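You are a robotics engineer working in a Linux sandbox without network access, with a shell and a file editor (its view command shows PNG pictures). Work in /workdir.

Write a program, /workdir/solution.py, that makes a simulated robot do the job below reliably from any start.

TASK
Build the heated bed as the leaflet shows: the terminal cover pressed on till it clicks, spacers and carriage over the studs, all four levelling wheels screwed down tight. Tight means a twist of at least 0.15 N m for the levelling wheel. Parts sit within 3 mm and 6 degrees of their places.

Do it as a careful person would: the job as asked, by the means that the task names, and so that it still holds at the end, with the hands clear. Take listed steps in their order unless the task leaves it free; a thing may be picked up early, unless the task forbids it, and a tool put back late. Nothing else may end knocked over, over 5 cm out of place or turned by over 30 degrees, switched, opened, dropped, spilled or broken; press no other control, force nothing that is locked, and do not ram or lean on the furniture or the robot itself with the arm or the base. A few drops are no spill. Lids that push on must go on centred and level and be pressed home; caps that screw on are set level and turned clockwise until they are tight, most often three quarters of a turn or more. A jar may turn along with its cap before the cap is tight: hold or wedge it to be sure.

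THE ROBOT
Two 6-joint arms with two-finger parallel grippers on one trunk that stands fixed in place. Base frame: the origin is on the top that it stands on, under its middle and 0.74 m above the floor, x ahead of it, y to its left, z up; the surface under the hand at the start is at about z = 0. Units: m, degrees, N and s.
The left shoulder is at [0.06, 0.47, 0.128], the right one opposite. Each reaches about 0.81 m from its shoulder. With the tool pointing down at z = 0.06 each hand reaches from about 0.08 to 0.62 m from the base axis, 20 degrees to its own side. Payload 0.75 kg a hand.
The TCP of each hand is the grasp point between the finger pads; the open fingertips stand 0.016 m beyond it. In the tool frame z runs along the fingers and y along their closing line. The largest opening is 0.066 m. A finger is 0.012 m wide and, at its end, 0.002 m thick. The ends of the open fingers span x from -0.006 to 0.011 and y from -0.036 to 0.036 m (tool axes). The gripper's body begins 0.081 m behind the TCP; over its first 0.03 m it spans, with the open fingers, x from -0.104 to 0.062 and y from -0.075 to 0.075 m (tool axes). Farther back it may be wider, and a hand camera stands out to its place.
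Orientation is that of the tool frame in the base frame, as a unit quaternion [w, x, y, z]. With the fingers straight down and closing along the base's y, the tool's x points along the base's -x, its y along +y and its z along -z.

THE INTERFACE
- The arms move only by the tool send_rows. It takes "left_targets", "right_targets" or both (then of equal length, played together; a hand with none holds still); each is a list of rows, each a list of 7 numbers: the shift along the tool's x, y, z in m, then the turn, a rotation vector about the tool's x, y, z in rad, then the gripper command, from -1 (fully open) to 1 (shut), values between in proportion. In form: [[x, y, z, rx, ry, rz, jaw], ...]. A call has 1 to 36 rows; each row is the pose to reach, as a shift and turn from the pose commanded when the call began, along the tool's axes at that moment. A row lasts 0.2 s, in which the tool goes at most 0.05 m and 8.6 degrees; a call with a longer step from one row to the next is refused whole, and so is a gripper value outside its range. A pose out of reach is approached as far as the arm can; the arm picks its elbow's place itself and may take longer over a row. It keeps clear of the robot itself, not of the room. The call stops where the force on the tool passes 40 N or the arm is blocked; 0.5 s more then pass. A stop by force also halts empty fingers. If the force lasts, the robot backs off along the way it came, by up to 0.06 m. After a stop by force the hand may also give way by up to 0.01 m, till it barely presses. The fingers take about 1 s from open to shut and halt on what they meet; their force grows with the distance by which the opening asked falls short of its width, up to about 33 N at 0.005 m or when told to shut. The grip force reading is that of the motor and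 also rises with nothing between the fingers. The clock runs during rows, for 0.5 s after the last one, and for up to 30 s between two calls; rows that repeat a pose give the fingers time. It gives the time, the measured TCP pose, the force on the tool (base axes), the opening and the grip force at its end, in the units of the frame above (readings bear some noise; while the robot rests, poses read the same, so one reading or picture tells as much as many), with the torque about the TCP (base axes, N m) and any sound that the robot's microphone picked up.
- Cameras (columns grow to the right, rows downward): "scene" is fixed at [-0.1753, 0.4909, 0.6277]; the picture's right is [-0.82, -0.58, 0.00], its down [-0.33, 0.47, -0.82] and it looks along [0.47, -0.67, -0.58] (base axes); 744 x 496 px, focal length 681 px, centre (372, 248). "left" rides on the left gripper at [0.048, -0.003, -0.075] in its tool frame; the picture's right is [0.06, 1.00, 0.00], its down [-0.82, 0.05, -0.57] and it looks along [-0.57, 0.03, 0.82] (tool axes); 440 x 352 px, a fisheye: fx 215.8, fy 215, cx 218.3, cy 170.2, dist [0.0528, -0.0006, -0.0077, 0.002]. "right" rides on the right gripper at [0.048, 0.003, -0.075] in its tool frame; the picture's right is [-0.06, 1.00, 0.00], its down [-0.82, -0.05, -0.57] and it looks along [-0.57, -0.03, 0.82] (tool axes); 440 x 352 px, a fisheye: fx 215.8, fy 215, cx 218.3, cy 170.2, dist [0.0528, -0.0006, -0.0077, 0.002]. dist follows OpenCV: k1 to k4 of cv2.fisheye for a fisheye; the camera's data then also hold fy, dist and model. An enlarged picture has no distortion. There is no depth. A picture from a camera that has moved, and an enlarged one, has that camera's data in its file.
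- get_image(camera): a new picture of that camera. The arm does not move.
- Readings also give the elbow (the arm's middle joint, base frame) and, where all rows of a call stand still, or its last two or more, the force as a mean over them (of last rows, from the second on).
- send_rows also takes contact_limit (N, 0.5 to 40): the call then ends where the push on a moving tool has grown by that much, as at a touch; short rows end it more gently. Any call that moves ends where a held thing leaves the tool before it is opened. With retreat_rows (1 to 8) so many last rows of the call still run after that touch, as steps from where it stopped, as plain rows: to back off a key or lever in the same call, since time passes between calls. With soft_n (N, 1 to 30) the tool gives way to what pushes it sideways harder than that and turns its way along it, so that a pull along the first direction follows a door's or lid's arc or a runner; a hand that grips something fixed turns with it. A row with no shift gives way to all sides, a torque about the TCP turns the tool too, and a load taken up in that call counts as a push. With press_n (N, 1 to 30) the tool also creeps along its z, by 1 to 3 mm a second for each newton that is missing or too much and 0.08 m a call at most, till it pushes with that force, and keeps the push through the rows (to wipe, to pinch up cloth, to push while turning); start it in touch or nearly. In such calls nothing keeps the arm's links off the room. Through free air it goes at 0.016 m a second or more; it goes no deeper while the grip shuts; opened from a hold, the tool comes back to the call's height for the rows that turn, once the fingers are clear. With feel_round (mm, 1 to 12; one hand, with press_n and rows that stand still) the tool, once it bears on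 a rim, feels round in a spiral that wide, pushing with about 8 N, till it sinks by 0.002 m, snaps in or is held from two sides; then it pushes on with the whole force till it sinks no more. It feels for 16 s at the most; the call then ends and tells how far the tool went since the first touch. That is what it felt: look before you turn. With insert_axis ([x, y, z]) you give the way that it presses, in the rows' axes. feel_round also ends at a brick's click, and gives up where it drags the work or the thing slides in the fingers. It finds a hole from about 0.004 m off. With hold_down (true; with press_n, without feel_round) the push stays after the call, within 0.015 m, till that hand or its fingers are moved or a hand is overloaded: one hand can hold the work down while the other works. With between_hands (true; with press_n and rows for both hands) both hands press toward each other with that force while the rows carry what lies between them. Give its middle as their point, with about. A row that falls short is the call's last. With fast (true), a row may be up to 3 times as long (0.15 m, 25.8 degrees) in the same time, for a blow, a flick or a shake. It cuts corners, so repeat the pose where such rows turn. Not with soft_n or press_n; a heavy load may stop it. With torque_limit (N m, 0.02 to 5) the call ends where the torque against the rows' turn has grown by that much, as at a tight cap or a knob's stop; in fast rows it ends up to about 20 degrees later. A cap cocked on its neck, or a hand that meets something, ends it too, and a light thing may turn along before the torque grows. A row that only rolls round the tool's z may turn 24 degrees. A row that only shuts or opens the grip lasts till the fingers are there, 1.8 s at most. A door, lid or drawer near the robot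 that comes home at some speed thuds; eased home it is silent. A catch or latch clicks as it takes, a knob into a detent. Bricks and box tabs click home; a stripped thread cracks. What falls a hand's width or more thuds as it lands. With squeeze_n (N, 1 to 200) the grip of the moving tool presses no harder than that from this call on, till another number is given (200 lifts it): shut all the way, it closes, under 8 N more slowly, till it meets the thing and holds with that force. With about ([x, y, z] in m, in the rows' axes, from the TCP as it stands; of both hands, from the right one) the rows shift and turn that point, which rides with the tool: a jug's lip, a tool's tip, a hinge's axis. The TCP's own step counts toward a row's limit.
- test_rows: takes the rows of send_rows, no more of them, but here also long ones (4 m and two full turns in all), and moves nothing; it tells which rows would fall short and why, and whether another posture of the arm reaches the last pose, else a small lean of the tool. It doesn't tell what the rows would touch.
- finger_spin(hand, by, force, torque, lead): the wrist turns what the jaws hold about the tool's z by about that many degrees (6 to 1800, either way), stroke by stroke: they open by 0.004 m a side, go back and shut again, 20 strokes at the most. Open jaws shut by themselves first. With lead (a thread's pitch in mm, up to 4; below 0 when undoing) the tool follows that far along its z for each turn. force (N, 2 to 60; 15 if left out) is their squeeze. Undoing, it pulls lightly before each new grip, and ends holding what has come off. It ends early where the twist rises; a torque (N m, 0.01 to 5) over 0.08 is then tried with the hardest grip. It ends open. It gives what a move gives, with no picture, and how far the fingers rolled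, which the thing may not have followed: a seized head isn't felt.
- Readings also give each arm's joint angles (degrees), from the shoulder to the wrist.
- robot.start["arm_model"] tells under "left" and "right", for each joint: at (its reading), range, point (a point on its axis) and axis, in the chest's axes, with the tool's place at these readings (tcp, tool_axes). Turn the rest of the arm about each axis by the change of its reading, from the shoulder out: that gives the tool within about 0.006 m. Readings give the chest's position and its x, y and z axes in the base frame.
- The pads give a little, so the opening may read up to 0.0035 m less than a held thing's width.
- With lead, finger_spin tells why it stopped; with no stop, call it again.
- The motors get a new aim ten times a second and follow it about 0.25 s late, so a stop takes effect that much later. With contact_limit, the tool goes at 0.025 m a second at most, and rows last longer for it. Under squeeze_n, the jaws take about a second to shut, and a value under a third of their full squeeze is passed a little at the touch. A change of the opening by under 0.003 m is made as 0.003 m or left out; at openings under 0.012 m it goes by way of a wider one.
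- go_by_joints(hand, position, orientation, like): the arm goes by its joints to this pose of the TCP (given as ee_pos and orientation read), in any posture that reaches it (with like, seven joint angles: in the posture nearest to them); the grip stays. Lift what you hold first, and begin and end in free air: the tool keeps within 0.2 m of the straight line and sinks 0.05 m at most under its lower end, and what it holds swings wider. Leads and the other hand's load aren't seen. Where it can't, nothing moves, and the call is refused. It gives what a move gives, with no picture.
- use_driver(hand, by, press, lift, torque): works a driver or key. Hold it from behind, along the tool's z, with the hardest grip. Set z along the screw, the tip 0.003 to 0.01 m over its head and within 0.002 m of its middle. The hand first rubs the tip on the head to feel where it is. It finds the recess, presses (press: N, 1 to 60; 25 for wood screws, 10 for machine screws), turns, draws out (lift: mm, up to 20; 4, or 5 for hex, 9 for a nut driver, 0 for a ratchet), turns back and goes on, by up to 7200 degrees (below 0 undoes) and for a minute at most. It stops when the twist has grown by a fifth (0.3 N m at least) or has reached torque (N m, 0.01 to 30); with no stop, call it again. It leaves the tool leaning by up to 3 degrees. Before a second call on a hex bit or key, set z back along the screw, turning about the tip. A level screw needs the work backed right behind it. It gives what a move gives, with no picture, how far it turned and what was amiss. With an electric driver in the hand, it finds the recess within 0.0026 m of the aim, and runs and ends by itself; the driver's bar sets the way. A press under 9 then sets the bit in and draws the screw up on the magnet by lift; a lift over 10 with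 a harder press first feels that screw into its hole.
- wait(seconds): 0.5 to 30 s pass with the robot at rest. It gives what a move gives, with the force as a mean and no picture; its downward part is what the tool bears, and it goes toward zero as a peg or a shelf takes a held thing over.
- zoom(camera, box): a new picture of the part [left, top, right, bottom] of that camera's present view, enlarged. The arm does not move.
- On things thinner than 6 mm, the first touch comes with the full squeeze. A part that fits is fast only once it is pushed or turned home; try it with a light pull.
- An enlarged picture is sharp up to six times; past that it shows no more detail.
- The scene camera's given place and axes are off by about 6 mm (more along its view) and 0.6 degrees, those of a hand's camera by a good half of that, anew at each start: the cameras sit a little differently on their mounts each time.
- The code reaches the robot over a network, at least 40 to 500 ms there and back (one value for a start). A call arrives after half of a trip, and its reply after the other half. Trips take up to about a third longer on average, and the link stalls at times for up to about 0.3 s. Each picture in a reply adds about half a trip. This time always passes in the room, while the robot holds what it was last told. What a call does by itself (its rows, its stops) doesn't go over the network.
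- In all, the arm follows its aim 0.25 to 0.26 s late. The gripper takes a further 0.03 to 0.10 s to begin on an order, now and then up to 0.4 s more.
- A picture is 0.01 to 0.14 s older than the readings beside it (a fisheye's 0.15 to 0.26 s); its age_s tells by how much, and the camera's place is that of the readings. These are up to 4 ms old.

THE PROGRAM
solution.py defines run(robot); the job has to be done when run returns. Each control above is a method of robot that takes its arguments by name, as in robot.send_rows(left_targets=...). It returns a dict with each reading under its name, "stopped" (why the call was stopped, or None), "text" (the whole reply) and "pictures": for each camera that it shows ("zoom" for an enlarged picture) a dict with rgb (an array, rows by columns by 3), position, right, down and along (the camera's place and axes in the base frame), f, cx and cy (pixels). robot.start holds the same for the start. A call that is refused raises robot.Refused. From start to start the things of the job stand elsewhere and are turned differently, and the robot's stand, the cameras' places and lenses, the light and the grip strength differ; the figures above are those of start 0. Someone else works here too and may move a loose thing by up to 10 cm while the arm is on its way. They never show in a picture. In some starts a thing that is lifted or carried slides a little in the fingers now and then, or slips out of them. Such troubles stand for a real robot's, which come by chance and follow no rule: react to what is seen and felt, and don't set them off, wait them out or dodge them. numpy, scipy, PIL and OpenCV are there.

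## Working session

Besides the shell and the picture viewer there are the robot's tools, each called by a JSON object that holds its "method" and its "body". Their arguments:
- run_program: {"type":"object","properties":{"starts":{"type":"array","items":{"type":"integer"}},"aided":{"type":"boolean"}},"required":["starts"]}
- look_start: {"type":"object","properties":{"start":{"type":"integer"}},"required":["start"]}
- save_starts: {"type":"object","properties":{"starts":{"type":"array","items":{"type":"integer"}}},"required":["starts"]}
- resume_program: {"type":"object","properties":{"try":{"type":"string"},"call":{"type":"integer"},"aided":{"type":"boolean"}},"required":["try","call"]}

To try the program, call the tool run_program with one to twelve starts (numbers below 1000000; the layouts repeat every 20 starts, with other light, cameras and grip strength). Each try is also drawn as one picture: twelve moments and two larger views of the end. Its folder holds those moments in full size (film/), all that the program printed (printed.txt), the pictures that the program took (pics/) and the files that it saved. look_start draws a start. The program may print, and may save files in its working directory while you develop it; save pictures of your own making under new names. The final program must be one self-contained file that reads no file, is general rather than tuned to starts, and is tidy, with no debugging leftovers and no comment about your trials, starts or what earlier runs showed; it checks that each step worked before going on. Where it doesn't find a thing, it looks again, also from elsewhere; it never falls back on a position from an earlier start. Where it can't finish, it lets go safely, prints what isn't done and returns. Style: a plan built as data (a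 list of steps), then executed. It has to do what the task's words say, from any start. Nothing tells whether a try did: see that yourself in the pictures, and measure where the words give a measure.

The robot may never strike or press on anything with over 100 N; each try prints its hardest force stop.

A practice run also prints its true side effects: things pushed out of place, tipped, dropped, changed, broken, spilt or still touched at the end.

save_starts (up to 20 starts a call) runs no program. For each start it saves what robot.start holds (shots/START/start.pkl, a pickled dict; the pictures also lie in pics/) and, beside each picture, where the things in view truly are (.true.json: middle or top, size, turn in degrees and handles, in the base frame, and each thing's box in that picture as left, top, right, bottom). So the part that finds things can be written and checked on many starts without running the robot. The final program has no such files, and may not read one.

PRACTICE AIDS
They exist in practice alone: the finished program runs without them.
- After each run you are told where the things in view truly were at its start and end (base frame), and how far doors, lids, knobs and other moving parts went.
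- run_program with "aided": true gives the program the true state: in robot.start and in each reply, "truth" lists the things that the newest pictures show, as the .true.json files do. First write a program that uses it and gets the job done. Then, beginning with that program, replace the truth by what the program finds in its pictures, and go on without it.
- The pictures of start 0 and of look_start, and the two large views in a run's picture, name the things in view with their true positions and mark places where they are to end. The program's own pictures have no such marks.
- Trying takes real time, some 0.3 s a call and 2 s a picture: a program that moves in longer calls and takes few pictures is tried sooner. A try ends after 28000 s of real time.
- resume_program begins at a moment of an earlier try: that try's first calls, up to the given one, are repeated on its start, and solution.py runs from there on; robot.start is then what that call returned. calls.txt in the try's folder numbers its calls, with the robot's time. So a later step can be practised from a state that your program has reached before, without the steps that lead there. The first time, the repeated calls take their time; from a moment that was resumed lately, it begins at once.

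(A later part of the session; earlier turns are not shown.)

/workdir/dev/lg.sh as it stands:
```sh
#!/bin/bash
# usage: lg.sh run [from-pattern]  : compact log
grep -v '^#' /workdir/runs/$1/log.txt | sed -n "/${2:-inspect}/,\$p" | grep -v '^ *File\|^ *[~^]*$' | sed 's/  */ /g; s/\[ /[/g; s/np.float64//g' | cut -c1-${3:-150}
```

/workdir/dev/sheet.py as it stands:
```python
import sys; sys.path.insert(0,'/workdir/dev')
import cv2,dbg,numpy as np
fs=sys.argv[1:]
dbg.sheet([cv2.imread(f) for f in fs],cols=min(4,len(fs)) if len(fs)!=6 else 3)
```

```bash
cd /workdir && cat src/d_arm.py src/g_workplace.py
```

```text
# ---------------------------------------------------------------------------------- arms

DOWN = frame(ry=180)
OPEN_GAP = 66.0
TRAVEL_HEIGHT = 100.0
JOINT_MIN = np.array([-170, -60, 15, -80, 15, -168])
JOINT_MAX = np.array([170, 77, 150, 80, 122, 168])
FRICTION_PLAY = np.array([0.35, 0.75, 0.65, 0.35, 0.3, 0.35])
SIDEWAYS = np.array([True, False, False, True, False, True])
WRIST_LIFT = np.array([0, 0, 0, 0, -1.7, 0])
SINKING_LAG = np.array([0, 0.6, 0.55, 0, -0.25, 0])
APPROACH = ((-2.5, -2.3), (-0.7, -2.1), (1.2, -1.8), (1.2, -1.4), (0, -1), (0, -0.5), (0, 0))
STRAIGHTEST = 12.0   # the least bend of the elbow that is ever asked for
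ERROR_SPREAD = np.array([0.7, 0.7, 0.7, 3, 3, 3, 5, 5, 5])


class Arm:
    """One arm and its camera.  Poses are true ones, unless they are called read poses."""

    def __init__(self, robot, side):
        self.robot, self.side, self.reading = robot, side, robot.start
        model = robot.start["arm_model"][side]
        shoulder, elbow, wrist = 1000 * np.array(model["point"])[[1, 3, 5]]
        chest = from_axes(1000 * np.array(robot.start["chest position"]), robot.start["chest axes"])
        self.shoulder = apply(chest, shoulder)
        self.links = np.array([norm(elbow - shoulder), norm(wrist - elbow),
                               norm(1000 * np.array(model["tcp"]) - wrist)])
        self.sign = np.sign(self.shoulder[1])
        self.error, self.calibrated = np.zeros(9), False
        self.aim = self.read_pose()
        self.opening = OPEN_GAP
        self.sense = 0
        self.clicked = False
        self.drag = 0.0
        self.lag = np.array([0, 0.3, 0.3, 0, -0.3, 0])
        self.fisheye = robot.start["pictures"][side]
        self.mount = inv(self.aim) @ from_axes(
            1000 * np.array(self.fisheye["position"]),
            [self.fisheye[axis] for axis in ("right", "down", "along")])

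    def joints(self, pose):
        """Swing, upper arm's lean, elbow's bend and the three wrist angles for a tool pose.

        For a pose that lies too far away, the arm points toward it.
        """
        upper, fore, hand = self.links
        x, y, z = wrist = pose[:3, 3] - hand * pose[:3, 2] - self.shoulder
        cosine = (wrist @ wrist - upper ** 2 - fore ** 2) / (2 * upper * fore)
        bend = np.arccos(np.clip(cosine, -1, np.cos(np.radians(STRAIGHTEST))))
        lean = (np.arctan2(np.hypot(x, y), z)
                - np.arctan2(fore * np.sin(bend), upper + fore * np.cos(bend)))
        swing, lean, bend = np.degrees([np.arctan2(y, x), lean, bend])
        rest = frame(ry=-lean - bend) @ frame(rz=-swing) @ pose
        return np.r_[swing, lean, bend, np.degrees(np.arctan2(rest[1, 2], rest[0, 2])), tilt(rest),
                     np.degrees(np.arctan2(rest[2, 1], -rest[2, 0]))]

    def tool_pose(self, joints):
        upper, fore, hand = self.links
        return (frame(*self.shoulder, rz=joints[0]) @ frame(ry=joints[1])
                @ frame(z=upper, ry=joints[2]) @ frame(z=fore, rz=joints[3])
                @ frame(ry=joints[4]) @ frame(z=hand, rz=joints[5]))

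    def to_true(self, read):
        return frame(*self.error[6:]) @ self.tool_pose(self.joints(read) + self.error[:6])

    def to_read(self, pose):
        return self.tool_pose(self.joints(frame(*-self.error[6:]) @ pose) - self.error[:6])

    def read_pose(self):
        turn = Rotation.from_quat(np.roll(self.reading[f"{self.side}_orientation"], -1))
        return frame(*1000 * np.array(self.reading[f"{self.side}_ee_pos"]),
                     *turn.as_rotvec(degrees=True))

    def pose(self):
        return self.to_true(self.read_pose())

    def gap(self):
        return 1000 * self.reading[f"{self.side}_finger_gap"]

    def force(self):
        return self.reading[f"{self.side}_wrist_force"][2]

    def strain(self, pose, hover=30.0):
        """How awkward it is to work at a pose and just above it; infinite if out of reach."""
        low, high = self.joints(pose), self.joints(raised(pose, hover))
        if any((angles < JOINT_MIN).any() or (angles > JOINT_MAX).any() for angles in (low, high)):
            return np.inf
        return (max(0, 45 - high[2]) / 7) ** 2 + max(0, abs(low[5]) - 60) / 60 + abs(low[3]) / 40

    def ask(self, control, **arguments):
        try:
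            return getattr(self.robot, control)(**arguments)
        except self.robot.Refused as refusal:
            raise Setback(str(refusal)) from refusal

    def send(self, reads, **options):
        """Go through some read poses; tell whether the call ran without being stopped."""
        jaw = float(np.clip(1 - 2 * self.opening / OPEN_GAP, -1, 1))
        reads = [self.tool_pose(self.joints(read)) for read in reads]
        steps = [unframe(inv(self.aim) @ read) for read in reads]
        rows = [[*step[:3] / 1000, *np.radians(step[3:]), jaw] for step in steps]
        self.reading = self.ask("send_rows", **{f"{self.side}_targets": rows}, **options)
        self.aim = reads[-1]
        sounds = self.reading["text"].partition("heard:")[2]
        self.clicked |= "snap" in sounds or "click" in sounds
        if self.reading["stopped"] or "out of reach" in self.reading["text"]:
            self.aim, self.sense = self.read_pose(), 0
            return False
        return True

    def run_through(self, reads):
        if not self.send(reads):
            raise Setback(self.reading["stopped"] or "a place is out of reach")

    def take_up(self, sense):
        """The aim at which friction is about to let the tool sink (1), rest (0) or rise (-1)."""
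        change, self.sense = sense - self.sense, sense
        return self.tool_pose(self.joints(self.aim) + change * SINKING_LAG)

    def set_gap(self, gap, **options):
        self.opening = gap
        self.send([self.take_up(0)] * 3, **options)

    def line(self, start, end, step=30.0):
        """Read poses along a straight line, turning as the joints' ranges allow."""
        first, last = self.joints(start), self.joints(end)
        turn = abs(last - first)
        count = max(norm(end[:3, 3] - start[:3, 3]) / step, (turn.sum() - turn[2]) / 8)
        reads = []
        for share in np.linspace(0, 1, int(count) + 2)[1:]:
            reads.append(self.tool_pose(first + share * (last - first)))
            reads[-1][:3, 3] = start[:3, 3] + share * (end[:3, 3] - start[:3, 3])
        return reads

    def travel(self, pose, gap=None):
        """Go up, across and down to a pose, and on the way open the fingers to a gap."""
        self.opening = gap or self.opening
        end = self.to_read(pose)
        corners = [self.aim, end]
        if norm(difference(end, self.aim)[[0, 1, 3, 4, 5]]) > 15:
            corners[1:1] = [raised(read, max(0, TRAVEL_HEIGHT - read[2, 3])) for read in corners]
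        reads = [read for pair in zip(corners, corners[1:]) for read in self.line(*pair)]
        self.sense = 0
        for first in range(0, len(reads), 20):
            self.run_through(reads[first:first + 20] + reads[first:first + 20][-1:])

    def park(self):
        if self.sign * self.aim[1, 3] < 330:
            self.rise((140 if self.sign * self.aim[1, 3] > 150 else TRAVEL_HEIGHT) - self.aim[2, 3])
            self.travel(frame(280, 360 * self.sign, 250) @ DOWN)

    def rise(self, height):
        if height > 0:
            start = self.take_up(-1)
            self.run_through([start] + self.line(start, raised(start, height), 8))

    def settle(self, pose, tolerance=np.inf):
        """Come down to a pose in free air until the tool rests within a tolerance of it.

        Friction holds each joint back by a fixed amount as long as it comes from the same
        side, so the tool backs off for every approach and aims beyond the pose by that lag.
        """
        read, gain = self.to_read(pose), 0.5 if tolerance < np.inf else 1
        for attempt in range(7):
            end = self.joints(read) + self.lag
            way = [self.tool_pose(end + FRICTION_PLAY * np.where(SIDEWAYS, side, down)
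                                  + WRIST_LIFT * down) for side, down in APPROACH]
            self.run_through(self.line(self.aim, way[0]) + way)
            self.sense = 1
            self.lag += gain * (end - self.joints(self.read_pose()) - self.lag)
            miss = difference(read, self.read_pose())
            if max(norm(miss[:2]), abs(miss[2]) / 3) < tolerance * (1 + attempt / 10):
                return

    def lower(self, height, step=3.0):
        """Go straight on down to a height; give how far above it the tool is held up."""
        start = self.take_up(1)
        self.run_through(self.line(start, raised(start, height - self.pose()[2, 3]), step))
        return self.pose()[2, 3] - height

    def shift(self, pose):
        """Aim anew at a pose within a few mm; the tool then presses on nothing that it touches."""
        self.sense = 1 if pose[2, 3] < self.pose()[2, 3] + 1 else -1
        joints = self.joints(self.to_read(pose)) + self.lag + (self.sense - 1) * SINKING_LAG
        self.send(self.line(self.aim, self.tool_pose(joints)))

    def wiggle(self):
        """Rock the joints so that friction lets the tool yield to what guides it."""
        rest = self.joints(self.aim)
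        sizes = np.linspace(1.5, 0.6, 12) * np.tile((1, 1, -1, -1), 3)
        sways = np.outer(sizes, FRICTION_PLAY * (1, 0.5, -0.5, 1, 1, 1))
        self.run_through([self.tool_pose(rest + sway) for sway in sways] + [self.aim])

    def slide_down(self, height):
        """Go down to about a height, wiggling if something catches; tell whether it got there."""
        self.lower(height)
        if self.is_caught(height):
            self.wiggle()
        return not self.is_caught(height)

    def is_caught(self, height):
        return self.pose()[2, 3] - height > (4.5 if self.force() > 7 else 6)

    def press(self, force):
        """Push down ever harder until something clicks or a force is reached; then ease off."""
        start = self.aim
        while not self.clicked and self.force() < force and start[2, 3] - self.aim[2, 3] < 70:
            self.run_through(self.line(self.aim, raised(self.aim, -4), 2))
        self.run_through(self.line(self.aim, start, 10))
        self.sense = 0

    def roll(self, turn, sense=0):
        """Roll the last joint; give the torque about the vertical that it then bears."""
        start = self.take_up(sense)
        parts = np.linspace(0, turn, int(abs(turn) / 23) + 2)
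        self.run_through([start @ frame(rz=part) for part in parts])
        return self.reading[f"{self.side}_torque"][2]

    def feel_drag(self):
        """Measure the last joint's own friction, in free air."""
        self.roll(-80)
        self.drag = np.mean([self.roll(10) for _ in range(12)])

    def viewpoint(self, target, reach, yaw=0.0, sight=19.0):
        """A pose from which the camera looks down at a point from this far away."""
        x, y = (target - self.shoulder)[:2]
        ahead = self.mount[:3, 3] + reach * frame(ry=-sight)[:3, 2]
        for lean in (0, 10, 20, 30, 40):
            pose = (frame(*target, rz=np.degrees(np.arctan2(y, x))) @ frame(ry=-lean)
                    @ frame(rz=yaw) @ DOWN @ frame(*-ahead))
            if self.strain(pose, 0) < 12:
                return pose
        return None

    def look(self, points=None, tool=None):
        """A whole picture, or one enlarged round some points, given where the tool is."""
        tool = self.pose() if tool is None else tool
        if points is None:
            picture = self.ask("get_image", camera=self.side)["pictures"][self.side]
        else:
            pixels = View(self.fisheye, tool @ self.mount).project(points)
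            size = np.array(self.fisheye["rgb"].shape[1::-1])
            low = np.clip(pixels.min(axis=0), 0, size - 60)
            high = np.clip(pixels.max(axis=0), low + 60, size)
            reply = self.ask("zoom", camera=self.side, box=[int(n) for n in (*low, *high)])
            picture = reply["pictures"]["zoom"]
        view = View(picture, tool @ self.mount)
        view.hide(fingers(self.gap()), tool)
        return view

    def find_mount(self):
        """Find where the camera sits on the hand, from the fingertips against the table."""
        for x, y in ((130, 140), (140, 240), (150, 60), (280, 200)):
            self.travel(frame(x, y * self.sign, 120) @ DOWN)
            view = self.look(box(20, 50, 16, 16) + (4, 0, 0), np.eye(4))
            view.hidden[:] = 0
            pose, score = best_fit(view, fingers(self.gap()), [frame(x) for x in (0, -6, 6)],
                                   (8, 3, 8, 0.2, 0.2, 0.3), 8, darkness)
            if score > 0.8:
                self.mount = inv(pose) @ self.mount
                return
        raise Setback(f"the {self.side} camera does not show the fingertips")


# ----------------------------------------------------------------------------- workplace

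# Places (x, y toward the arm's own side) and turns of the hand from which to search the table.
OVERVIEWS = (((370, 135, 0), (210, 135, 0)),
             ((400, 270, -50), (260, 30, 60), (200, 280, 40)),
             ((380, 60, 100), (150, 130, -70), (330, 300, 70)))


@dataclass
class Hold:
    """A part in a hand."""
    arm: Arm
    kind: Kind
    pose: np.ndarray   # in the tool's frame
    width: float
    seat: np.ndarray = None   # where it is to go, in the bed's frame

    def seated(self, bed):
        """The tool's pose with the part on its seat; for a wheel it stands along the stud."""
        held = self.pose
        if self.kind is WHEEL:
            held = frame(*held[:3, 3], rz=heading(held)) @ frame(rx=180)
        return bed @ self.seat @ inv(held)


class Workplace:
    """What is known of the bed and the parts, and the ways to look at them."""

    def __init__(self, robot):
        self.arms = [Arm(robot, "right"), Arm(robot, "left")]
        self.bed = None
        self.loose = []    # parts, in the base frame
        self.fitted = []   # parts, in the bed's frame
        self.surveyed = False
        self.hold = None
        self.placed = None   # the hold in which the present step's part was last put on

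    def forget(self):
        """Have the table searched anew before the next attempt."""
        self.loose, self.surveyed = [], False

    def use(self, arm):
        """Clear the way for an arm."""
        for other in self.arms:
            if other is not arm:
                other.park()
        return arm

    def nearest_arm(self, point):
        return min(self.arms, key=lambda arm: norm(arm.shoulder - point))

    def built(self, bed):
        return [Part(part.kind, bed @ part.pose) for part in self.fitted]

    def terrain(self, without=None):
        return Terrain(self.bed, self.built(self.bed) + [p for p in self.loose if p is not without])

    def look(self, arm, points=None):
        view = arm.look(points)
        if self.hold:
            view.hide(self.hold.kind.shape, self.hold.arm.pose() @ self.hold.pose, 2)
        return view

    def overviews(self, arm, places):
        for x, y, yaw in places:
            self.use(arm).travel(frame(x, y * arm.sign, 250, rz=yaw * arm.sign) @ DOWN,
                                 None if self.hold else OPEN_GAP)
            yield self.look(arm)

    def prepare(self):
        """Find the cameras' mounts, the bed, the arms' errors and the loose parts."""
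        for arm in self.arms:
            if not arm.calibrated:
                self.use(arm).find_mount()
                arm.feel_drag()
                if self.bed is None:
                    self.search_bed(arm)
                self.calibrate(arm)
        if not self.surveyed:
            self.search_bed(self.arms[0])
            for arm in self.arms:
                self.survey(arm, OVERVIEWS[0])
            self.surveyed = True

    def search_bed(self, arm):
        """Find the bed roughly, or see that it is still in its place."""
        parts = self.fitted + ([Part(self.placed.kind, self.placed.seat)] if self.placed else [])
        for view in self.overviews(arm, chain([(290, 70, 0)], *OVERVIEWS)):
            bed = find_bed(view, self.bed, parts)
            if bed is not None:
                if self.bed is None or distance(bed, self.bed) > 12:
                    self.bed = bed
                return
        raise Setback("the bed is nowhere to be seen")

    def calibrate(self, arm):
        """Find how far the arm's readings are off, from how it sees the bed from several sides."""
        seen = []
        for yaw in (0, 70, -70, 35, -35, 100, -100):
            viewpoint = arm.viewpoint(self.bed[:3, 3], 215, yaw, 12)
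            if viewpoint is None or len(seen) == 3:
                continue
            self.use(arm).travel(viewpoint)
            view = arm.look(apply(self.bed, box(95, 100, 0, 0)))
            guesses = [level(guess, self.bed) for guess in search_flat(view, MAT, MAT_HEIGHT)]
            pose, score = best_fit(view, MAT, [self.bed, *guesses], (8, 8, 10, 3, 3, 4), 7,
                                   darkness, False)
            if score > 0.82:
                seen.append((arm.read_pose(), inv(arm.pose()) @ pose))
                self.adjust(arm, seen)
        if len(seen) < 2:
            raise Setback(f"the {arm.side} camera does not show the bed")
        arm.calibrated = True

    def adjust(self, arm, seen):
        """Choose the arm's errors, and with the first arm the bed's place, to fit what was seen."""
        start, freedom = self.bed, 30.0 if arm is self.arms[0] else 0.01

        def misfit(values):
            arm.error = values[:9] * ERROR_SPREAD
            self.bed = nudged(start, freedom * np.r_[values[9:11], 0, 0, 0, values[11]])
            misses = [difference(arm.to_true(read) @ bed, self.bed) for read, bed in seen]
            return np.r_[np.ravel(np.divide(misses, (0.5, 0.5, 0.5, 0.2, 0.2, 0.2))), values]

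        misfit(least_squares(misfit, np.zeros(12), diff_step=1e-4).x)

    def survey(self, arm, places):
        """Look over the table for the loose parts."""
        for view in self.overviews(arm, places):
            if not any(part.kind is CARRIAGE for part in self.loose + self.fitted):
                pose, score = fit_carriage(view)
                self.loose += [Part(CARRIAGE, pose)] if score > 0.75 else []
            self.scan(view)

    def scan(self, view):
        """Bring the list of the small loose parts up to date with a picture."""
        for part in self.built(self.bed):
            view.hide(part.kind.shape, part.pose, 0.03 * view.camera[2, 3])
        self.loose = [part for part in self.loose if part.kind is CARRIAGE
                      or not view.overlooks(part.surroundings(3)[::5])]
        new = []
        for part, whole in find_coloured_parts(view, self.bed):
            same = [other for other in self.loose + new if other.kind is part.kind
                    and distance(other.pose, part.pose) < 1.5 * part.kind.half[1] + 4]
            if not same or whole and not set(same) & set(new):
                self.loose = [other for other in self.loose if other not in same]
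                new.append(part)
        wanted = [kind for kind in (COVER, SPACER, WHEEL)
                  if sum(part.kind is kind for part in self.fitted) < kind.count]
        self.loose += [part for part in new if part.kind in wanted]

    def choose(self, kind, arm):
        """A loose part of a kind: one being turned over, one on the bed, or else the nearest."""
        for places in ((), *OVERVIEWS):
            for looker in self.arms:
                self.survey(looker, places)
            parts = [part for part in self.loose if part.kind is kind]
            if parts:
                return min(parts, key=lambda part: (tilt(part.pose) < 80,
                                                    distance(part.pose, self.bed) > 75,
                                                    norm(part.pose[:3, 3] - arm.shoulder)))
        raise Setback(f"no loose {kind.name} is to be seen")

    def approach(self, part):
        """Bring a camera over a part; give that arm, and the part as it is found from there."""
        kind = part.kind
        for _ in range(3):
            middle = part.pose[:3, 3]
            arm = min(self.arms, key=lambda a: norm(a.shoulder - middle) + 0.2 * abs(a.aim[1, 3]))
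            viewpoint = arm.viewpoint(middle, 210 if kind is CARRIAGE else 165)
            if viewpoint is None:
                self.loose.remove(part)
                raise Setback(f"a {kind.name} lies out of reach")
            self.use(arm).travel(viewpoint, OPEN_GAP)
            self.scan(arm.look())
            shift, part = min(((distance(p.pose, part.pose), p) for p in self.loose
                               if p.kind is kind), key=itemgetter(0), default=(np.inf, None))
            if shift < 15:
                return arm, part
            if shift > 130:
                break
        self.forget()
        raise Setback(f"the {kind.name} has been moved")

    def inspect(self, part):
        """Look at a part from close by; give it with its exact pose."""
        last_axis = part.pose[:3, 2]
        arm, part = self.approach(part)
        view = arm.look(part.surroundings(14))
        pose, score = fit_carriage(view) if part.kind is CARRIAGE else fit_loose(view, part)
        if score < 0.6 or any(other.kind is part.kind and distance(other.pose, pose) < 12
                              for other in self.built(self.bed)):
            self.loose.remove(part)
            raise Setback(f"what looked like a loose {part.kind.name} is none")
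        part.pose = pose
        if part.kind is COVER:
            part.pose = (hollow_down(view, pose) if abs(pose[2, 2]) > 0.6
                         else self.see_tipped_cover(arm, part))
        elif part.kind is WHEEL and pose[:3, 2] @ last_axis < 0:   # its faces look alike
            part.pose = pose @ frame(rx=180)
        return part

    def see_tipped_cover(self, arm, part):
        """The pose of a cover that lies on a side, from a look at one of its broad faces."""
        middle, axis = part.pose[:3, 3], part.pose[:3, 2]
        viewpoints = [arm.viewpoint(middle, 160, yaw, 42) for yaw in range(-120, 121, 20)]
        viewpoints = [pose for pose in viewpoints if pose is not None]
        viewpoints.sort(key=lambda pose: -abs(axis @ (apply(pose, arm.mount[:3, 3]) - middle)))
        for viewpoint in viewpoints[:3]:
            arm.travel(viewpoint)
            view = arm.look(part.surroundings(14))
            guesses = [nudged(part.pose, (x, y, 0, 0, 0, 0))
                       for x, y in product((0, -5, 5), repeat=2)]
            pose, score = best_fit(view, COVER_SHAPE, guesses, (5, 5, 4, 3, 3, 4), 3, shades)
            if score > 0.75:
                return part.pose @ inv(pose) @ hollow_down(view, pose)
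        raise Setback("the cover's open side can't be made out")

    def see_bed(self, arm, parts):
        """The bed's exact pose as an arm sees it from where it is, past these parts on it."""
        view = self.look(arm, apply(self.bed, box(66, 73, 0, 0)))
        bed, score = fit_bed(view, self.bed, parts)
        if score < 0.85:
            bed, score = max((fit_bed(view, frame(x, y) @ self.bed, parts)
                              for x, y in product((0, -9, 9), repeat=2)), key=itemgetter(1))
        if score < 0.7:
            self.forget()
            raise Setback("the bed's rim is not where it was expected")
        self.bed = level(bed, self.bed)
        return bed

    def check_grip(self):
        if not -5 < self.hold.arm.gap() - self.hold.width < 3:
            raise Setback(f"the fingers don't hold the {self.hold.kind.name} as they should")

    def see_held(self):
        """Measure how the part sits between the fingers."""
        hold, kind = self.hold, self.hold.kind
        view = hold.arm.look(Part(kind, hold.pose).surroundings(6), np.eye(4))
        spin, spins = (10, (0, 15)) if kind is WHEEL else (2, (0,))
        sway = 0.4 if kind is SPACER else 3   # a spacer's outline hardly tells its pitch
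        pose, score = fit(view, kind.shape, hold.pose, (2, 1, 2, 1, sway, spin), 2.5, kind.cue)
        if score < 0.8:
            guesses = [nudged(hold.pose, (0, 0, slide, 0, pitch, yaw))
                       for slide, pitch, yaw in product((0, 4), (0, -12, 12), spins)]
            other = best_fit(view, kind.shape, guesses, (4, 1, 4, 2, 12, spin), 5, kind.cue)
            if other[1] > score + 0.05:
                pose, score = other
        if score < 0.5:
            raise Setback(f"the {kind.name} can't be made out in the fingers")
        hold.pose = pose
```

```bash
cd /workdir && dev/lg.sh 036_start34 "stud 1" | head -120
```

```text
===== put a spacer over stud 1
> inspect spacer
 fit#128 spacer n=18 score=1.00 [205.1 110.2 9.4] d [0. -0.3 -1.4 -0.6 0.9 0.2] tilt 1.1
 = plan right lean -20 cost 1.7 direct True closing [-0.97 0.26 0.01] 1.1s
> pick_up spacer right 
 = settle 1 [2.7 -1.6 -1.9 -0.4 -0.5 0.1]
 fit#134 spacer n=2 score=1.00 [206.3 110. 8.4] d [1.2 -0.2 -1.1 0.7 0.6 -0.9] tilt 1.6
 = settle 3 [-0.9 0.1 -0.1 -0.2 -0.1 0. ]
 = lower 0.4 F 2.8
 fit#141 spacer n=1 score=0.98 [3. -0.1 11.8] d [-0.4 -0.1 -1.5 -0.1 -0.1 0.4] tilt 159.4
 = see_held [3. -0.1 11.8] axis [-0.35 -0. -0.94] gap 14.6
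> line_up spacer
 = settle 1 [-0.5 0.5 1.6 0.4 0.1 -0.3]
 fit#144 spacer n=1 score=0.94 [3. -0.1 11.8] d [0. -0.1 0.1 -0.1 -0.1 0.2] tilt 159.5
 = see_held [3. -0.1 11.8] axis [-0.35 -0.01 -0.94] gap 14.6
 fit#145 mat n=30 score=0.95 [348.4 -59.4 13.1] d [0.1 -0. 0.2 0.2 0.1 -0.1] tilt 0.4
 = settle 1 [0.2 0.1 -0.4 0.2 -0. 0.1]
 = lower -0.0 F 3.3
 fit#148 spacer n=1 score=0.94 [3. 0. 11.8] d [0. 0.2 -0. -0.3 -0.1 0.5] tilt 159.6
 = see_held [3. 0. 11.8] axis [-0.35 -0.01 -0.94] gap 14.6
 fit#149 mat n=3 score=0.96 [348.9 -59.5 13.2] d [0.6 -0.1 0.2 0. 0.1 0.3] tilt 0.1
 = truth spacer [-3. 2.] foot 0.046 tilt 2 yaw -143.0 -90.0
 = lower 7.8 F 11.7
> wiggle
> line_up spacer
 = settle 1 [-0.6 0.1 -0.2 0. 0.1 0.3]
 fit#155 spacer n=1 score=0.95 [3.3 -0.1 11.4] d [0.2 -0.1 -0.4 -0.3 -0.1 0.4] tilt 159.7
 = see_held [3.3 -0.1 11.4] axis [-0.35 -0.02 -0.94] gap 14.6
 fit#156 mat n=3 score=0.91 [349.4 -59. 13.2] d [0.3 0.5 0.2 -0. 0.2 -0. ] tilt 0.2
 = settle 3 [0.3 -0.5 0.4 -0.2 0.1 0. ]
 = lower -0.4 F 3.1
 fit#161 spacer n=1 score=0.96 [3.2 -0.1 11.4] d [-0. -0. 0. 0. -0.1 0. ] tilt 159.8
 = see_held [3.2 -0.1 11.4] axis [-0.35 -0.02 -0.94] gap 14.6
 fit#162 mat n=3 score=0.95 [349.9 -59.2 13. ] d [0.5 -0.2 0. 0. 0.1 0. ] tilt 0.1
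 = truth spacer [-3. 1.] foot 0.046 tilt 4 yaw -143.0 -90.0
 = lower 8.1 F 13.3
> wiggle
> line_up spacer
 = settle 1 [-0.9 1.1 -0.9 0. 0.1 -0.2]
 fit#168 spacer n=1 score=1.00 [3.4 -0. 11. ] d [0.2 0.1 -0.4 0.6 0.1 -1.4] tilt 159.7
 = see_held [3.4 -0. 11. ] axis [-0.35 -0. -0.94] gap 15.1
 fit#169 mat n=3 score=0.90 [349.9 -58.4 13.3] d [0.1 -0. 0.1 0. 0.1 -0. ] tilt 0.3
 = settle 2 [0.3 -0.4 0.5 0. -0.1 0.4]
 = lower -1.1 F 2.4
 fit#173 spacer n=1 score=1.00 [3.4 -0. 11. ] d [0. 0. -0. 0.2 0.2 -0.8] tilt 159.5
 = see_held [3.4 -0. 11. ] axis [-0.35 0. -0.94] gap 15.1
 fit#174 mat n=3 score=0.94 [349.9 -58.9 13.2] d [0. -0.1 0. 0.1 0.1 -0. ] tilt 0.3
 = settle 3 [-0.4 -0.1 0.3 -0.2 0.1 0.3]
 = lower 0.7 F 3.8
 fit#179 spacer n=1 score=1.00 [3.4 -0. 11.1] d [-0. 0. 0. -0.1 0.2 -0.1] tilt 159.4
 = see_held [3.4 -0. 11.1] axis [-0.35 0. -0.94] gap 15.1
 = truth spacer [-2. 3.] foot 0.047 tilt 3 yaw -145.0 -90.0
 = lower 8.0 F 12.4
> wiggle
> line_up spacer
 = settle 1 [-0.3 -0.4 -0.4 -0.2 0.1 0. ]
 fit#185 spacer n=1 score=1.00 [3.5 -0. 10.9] d [0.1 -0. -0.2 -0.3 0.2 0.4] tilt 159.2
 = see_held [3.5 -0. 10.9] axis [-0.36 -0. -0.93] gap 15.1
 fit#186 mat n=3 score=0.93 [350.1 -58.7 13. ] d [0.2 0.2 0. 0. 0.2 0.1] tilt 0.2
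 = settle 2 [0.2 -0.1 0.7 0.1 0.1 0.2]
 = lower -0.6 F 1.8
 fit#190 spacer n=1 score=1.00 [3.5 -0. 10.9] d [-0. -0. 0.1 -0.2 0.2 -0.1] tilt 159.0
 = see_held [3.5 -0. 10.9] axis [-0.36 -0.01 -0.93] gap 15.1
 fit#191 mat n=3 score=0.94 [350. -58.9 13.1] d [0. -0.1 -0. 0.1 0.1 -0.1] tilt 0.3
 = truth spacer [-2. 1.] foot 0.045 tilt 4 yaw -145.0 -90.0
 = lower 7.7 F 13.6
> wiggle
** SAY put a spacer over stud 1: the spacer keeps catching
> set_down right
 = settle 1 [1.5 -0.9 0.5 0.1 -0.4 0.1]
 = lower 2.6 F 12.1
> let_go
> inspect spacer
 fit#204 spacer n=18 score=1.00 [133.8 -82. 9.5] d [-0.3 -0.2 -1.3 0.2 -0.1 -1.1] tilt 0.2
 = plan right lean -10 cost 0.9 direct True closing [-0.96 0.28 -0. ] 1.0s
> pick_up spacer right 
 = settle 1 [-0.9 0.1 -0.4 0.3 -0.2 -0.4]
 fit#207 spacer n=2 score=1.00 [132.3 -81.5 9.1] d [-1.5 0.5 -0.4 0.5 0.7 -0.4] tilt 0.8
 = settle 2 [0.2 0.3 -0. -0. 0.1 -0.4]
 = lower 0.3 F 2.9
 fit#213 spacer n=1 score=0.96 [2.8 -0.1 13. ] d [-0.3 -0.1 -0.3 0.2 -0.1 -0. ] tilt 170.4
 = see_held [2.8 -0.1 13. ] axis [-0.17 0. -0.99] gap 14.6
> line_up spacer
 = settle 1 [-2.6 2.2 -0.2 0.1 0.7 0.5]
 fit#216 spacer n=1 score=0.94 [3. 0.1 12.7] d [0.2 0.2 -0.2 -0.1 -0.1 0. ] tilt 170.5
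 = see_held [3. 0.1 12.7] axis [-0.17 0. -0.99] gap 14.6
 fit#217 mat n=3 score=0.96 [350. -60.1 13.5] d [0. -0. 0. 0. 0.1 -0. ] tilt 0.2
 = settle 3 [-0.1 0.4 0.5 0.1 0.1 0.2]
 = lower -0.9 F 2.7
 fit#222 spacer n=1 score=0.96 [2.9 0.1 12.9] d [-0.1 -0.1 0.2 -0.3 -0.1 0. ] tilt 170.5
 = see_held [2.9 0.1 12.9] axis [-0.16 -0. -0.99] gap 14.6
 fit#223 mat n=3 score=0.95 [350.4 -60. 13.8] d [0.4 0.1 0.8 0.2 0.1 0.2] tilt 0.2
 = settle 1 [-0.1 -0.2 1.1 -0. 0.2 0.1]
 = lower -2.3 F 2.2
 fit#226 spacer n=1 score=0.98 [3. -0.1 12.8] d [0.1 -0.1 -0.1 -0.7 -0.1 0.1] tilt 170.6
 = see_held [3. -0.1 12.8] axis [-0.16 -0.02 -0.99] gap 14.6
 = settle 3 [-0.1 0.4 -0.5 -0.1 -0.1 0.1]
 = lower -0.1 F 2.8
 fit#231 spacer n=1 score=0.93 [3. -0.1 12.7] d [0. -0. -0.1 -0.6 -0.1 -0.1] tilt 170.6
 = see_held [3. -0.1 12.7] axis [-0.16 -0.03 -0.99] gap 14.6
 = truth spacer [-1. 0.] foot 0.047 tilt 2 yaw -112.0 -90.0
 = lower 1.0 F 2.6
 = lower 2.4 F 6.9
> let_go
> see_seat spacer
 fit#238 mat n=3 score=0.95 [350.6 -60.2 13.9] d [0. -0. 0. 0.1 0.1 -0. ] tilt 0.2
 fit#239 spacer n=2 score=0.84 [395.6 -16.3 23.5] d [0.5 0.1 -3.5 0.9 -0.1 -0.1] tilt 1.1
 = see_seat 0.5
checkpoint 239
===== put a spacer over stud 2
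> inspect spacer
 fit#246 spacer n=18 score=1.00 [306.7 99.7 19.2] d [-0.4 -0.5 -1.6 -0.8 0.9 -1. ] tilt 1.2
 = plan right lean -20 cost 1.9 direct True closing [-0.86 0.51 0.01] 0.8s
> pick_up spacer right 
 = settle 1 [1.8 -1. -0.9 -0.2 -0.3 -0. ]
 fit#252 spacer n=2 score=1.00 [307.6 99.9 18.1] d [0.9 0.3 -1. 0.9 0.6 -1. ] tilt 1.5
 = settle 1 [0. 0.3 -0.1 0. 0.2 0. ]
 = lower -1.1 F 2.3
 fit#257 spacer n=1 score=0.93 [1.6 -0.2 11.1] d [-0.7 -0.2 -1. -0.3 -0.1 0.6] tilt 159.1
 = see_held [1.6 -0.2 11.1] axis [-0.36 -0. -0.93] gap 14.4
```

```bash
cd /workdir && dev/lg.sh 036_start36 "put the carriage" | head -90
```

```text
===== put the carriage over the studs
> inspect carriage
 fit#254 carriage n=6 score=1.00 [378.5 80.6 17.6] d [0.5 -1.4 -2.4 0.1 -0. -2.6] tilt 0.1
 = plan left lean -20 cost 2.1 direct True closing [1. 0.09 0. ] 0.1s
> pick_up carriage left 
 = settle 1 [-1.7 -1.7 1.2 -0.9 0.7 -0. ]
 fit#257 carriage n=2 score=0.90 [378.6 81.2 18.2] d [0.1 0.6 0.6 0. -0.1 0.1] tilt 0.2
 = settle 1 [0.1 -0.9 -0.2 0.1 -0.1 -0.1]
 = lower -0.5 F 2.6
 fit#262 carriage n=1 score=0.92 [4.8 0.1 11.9] d [-0.2 0.1 -0.3 -0.4 0.1 0.1] tilt 159.8
 = see_held [4.8 0.1 11.9] axis [-0.35 -0. -0.94] gap 44.2
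> line_up carriage
 = settle 1 [1.9 1. -3.5 0.6 -0.3 0.1]
** SAY put the carriage over the studs: the fingers don't hold the carriage as they should
** SAY put the carriage over the studs: stopped in row 1 (left hand): the held thing left the tool; the commanded pose is now the measured one
> let_go
 fit#273 carriage n=6 score=0.95 [349.7 -63.6 41.7] d [-2.3 -5.6 21.7 3.3 -3.3 -1.3] tilt 4.7
 = survey ('ca', 350, -64) ('wh', 267, -172) ('wh', 388, -198) ('wh', 444, -190)
 = survey ('ca', 350, -64) ('wh', 267, -172) ('wh', 388, -198) ('wh', 444, -190)
> inspect carriage
 fit#284 carriage n=18 score=0.90 [348.6 -63.4 42.9] d [-1.4 2.6 -7.1 3.2 -5.4 2.8] tilt 6.3
 = plan right lean 0 cost 0.1 direct True closing [-1. 0.02 -0.09] 0.1s
> pick_up carriage right 
 = settle 1 [2.3 -0.7 -1.7 -0.4 -0.2 0.1]
 fit#287 carriage n=2 score=0.67 [348.2 -62.9 43.7] d [-0.4 0.5 0.8 -0.1 0.1 -0.1] tilt 6.1
 = settle 1 [0.1 0.2 0.3 -0. -0. -0.1]
 = lower 0.2 F 1.6
 fit#292 carriage n=7 score=0.81 [4. 0.5 13.3] d [-0.4 0.5 -3.9 -2. 2.3 -0.1] tilt 177.7
 = see_held [4. 0.5 13.3] axis [0.02 -0.04 -1. ] gap 44.5
> line_up carriage
 = settle 1 [0.9 -1.2 -0.9 -0.1 -0.1 -0.1]
 fit#295 carriage n=7 score=0.83 [4. 0.5 13.4] d [-0. 0. -3.9 -0.5 11.6 -0.1] tilt 177.0
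 = see_held [4. 0.5 13.3] axis [0.02 -0.04 -1. ] gap 44.5
 fit#296 mat n=3 score=0.99 [348.8 -62.6 13.3] d [0. -0. 0. 0. -0. 0.] tilt 0.1
 = settle 4 [-0.2 0.2 0.7 0. -0.2 0. ]
 = lower -0.7 F 2.7
 fit#302 carriage n=1 score=0.83 [4. 0.4 13.4] d [-0.1 -0.1 0.1 0. 0. -0. ] tilt 177.4
 = see_held [4. 0.4 13.4] axis [0.02 -0.04 -1. ] gap 44.5
 fit#303 mat n=3 score=1.00 [348.8 -62.5 13.5] d [-0.1 0.1 0.5 0.1 -0. 0. ] tilt 0.1
 = truth carriage [1. 1.] foot 0.042 tilt 3 yaw -90.0 -90.0
 = lower -0.5 F 2.8
 = lower 3.5 F 5.9
> let_go
> see_seat carriage
 fit#310 mat n=3 score=1.00 [349.4 -62.5 13.7] d [0.6 -0. 0.7 0.1 -0. 0.1] tilt 0.1
 fit#311 carriage n=2 score=0.81 [349.6 -62.7 43.6] d [0.3 -0.1 -2. -0. -0.4 0.1] tilt 0.4
 = see_seat 2.0
> let_go
** SAY The bed is built.
```

```bash
cd /workdir && cat dev/pics.py; python3 dev/pics.py 036_start34 148 149 173 174 222 223
```

```text
import sys; sys.path.insert(0,'/workdir/dev')
import cv2,dbg,glob,numpy as np
run=sys.argv[1]; ims=[]
for n in sys.argv[2:]:
    f=glob.glob(f'/workdir/runs/{run}/pics/{int(n):03d}_*.png')[0]; im=cv2.imread(f)
    cv2.putText(im,n,(3,24),0,.8,(0,0,0),4); cv2.putText(im,n,(3,24),0,.8,(255,255,255),2); ims.append(im)
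dbg.sheet(ims,cols=4,size=400)Traceback (most recent call last):
  File "/workdir/dev/pics.py", line 5, in <module>
    f=glob.glob(f'/workdir/runs/{run}/pics/{int(n):03d}_*.png')[0]; im=cv2.imread(f)
      ~~~~~~~~~~~~~~~~~~~~~~~~~~~~~~~~~~~~~~~~~~~~~~~~~~~~~~~~~^^^
IndexError: list index out of range
```

View /tmp/a.png

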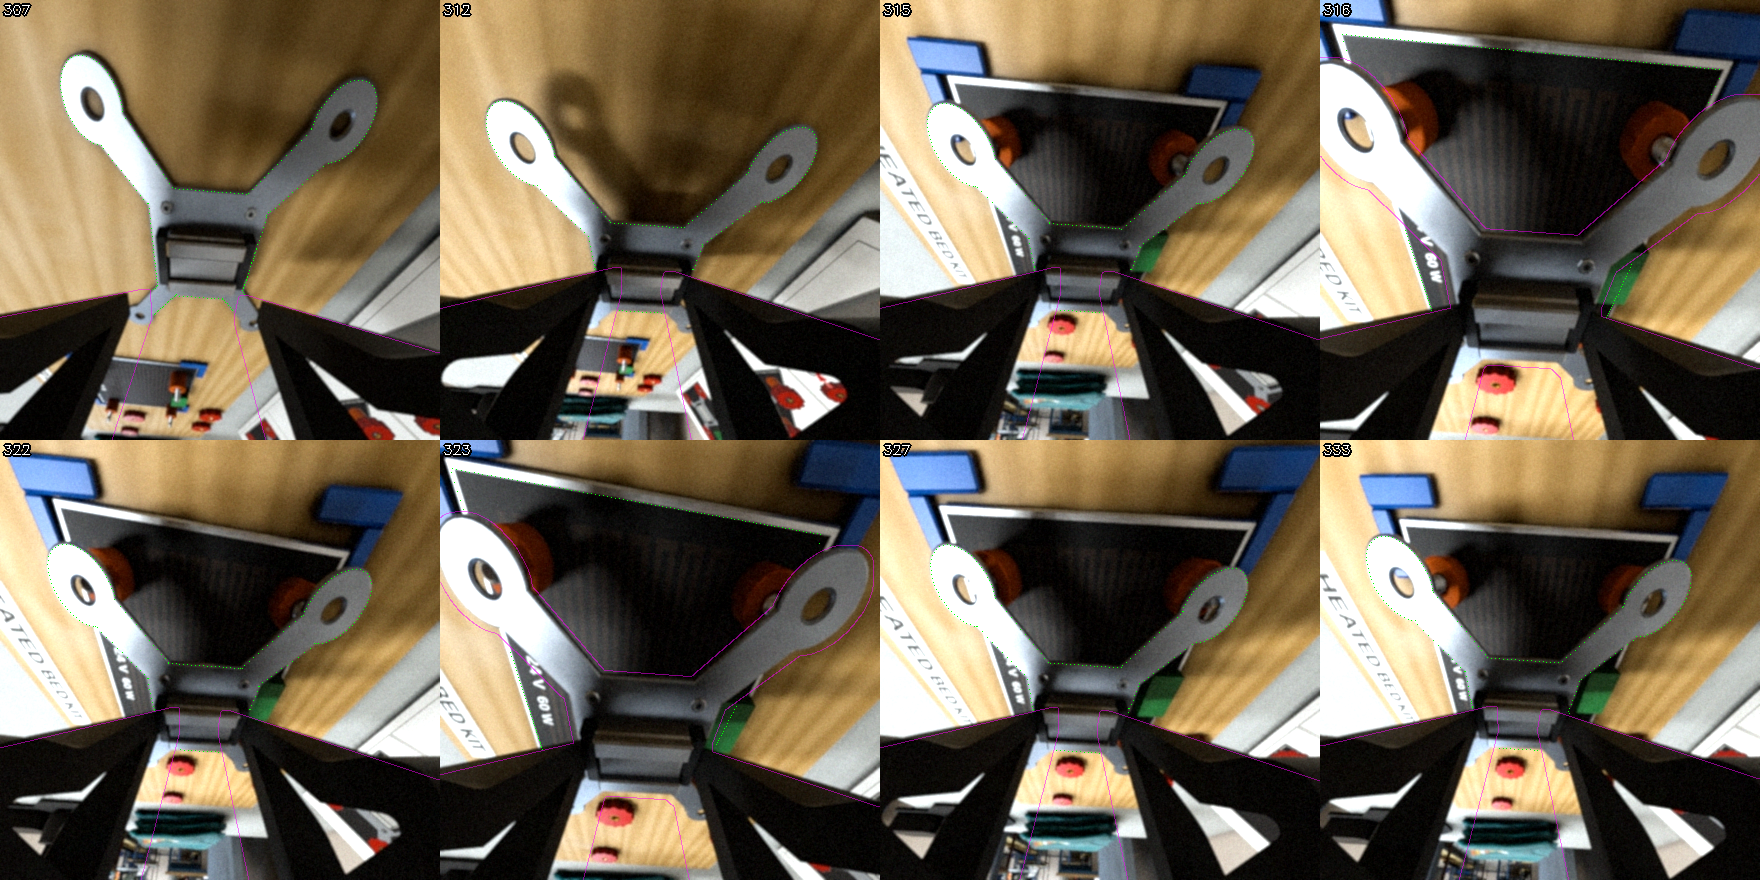

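```bash
cd /workdir && ls runs/036_start34/pics | head -5; ls runs/036_start34/pics | wc -l; python3 dev/sheet.py runs/036_start34/fits/0{134,141,148,149,173,174,222,223}_*.png
```

```text
000_left.json
000_left.png
000_right.json
000_right.png
000_scene.json
234
```

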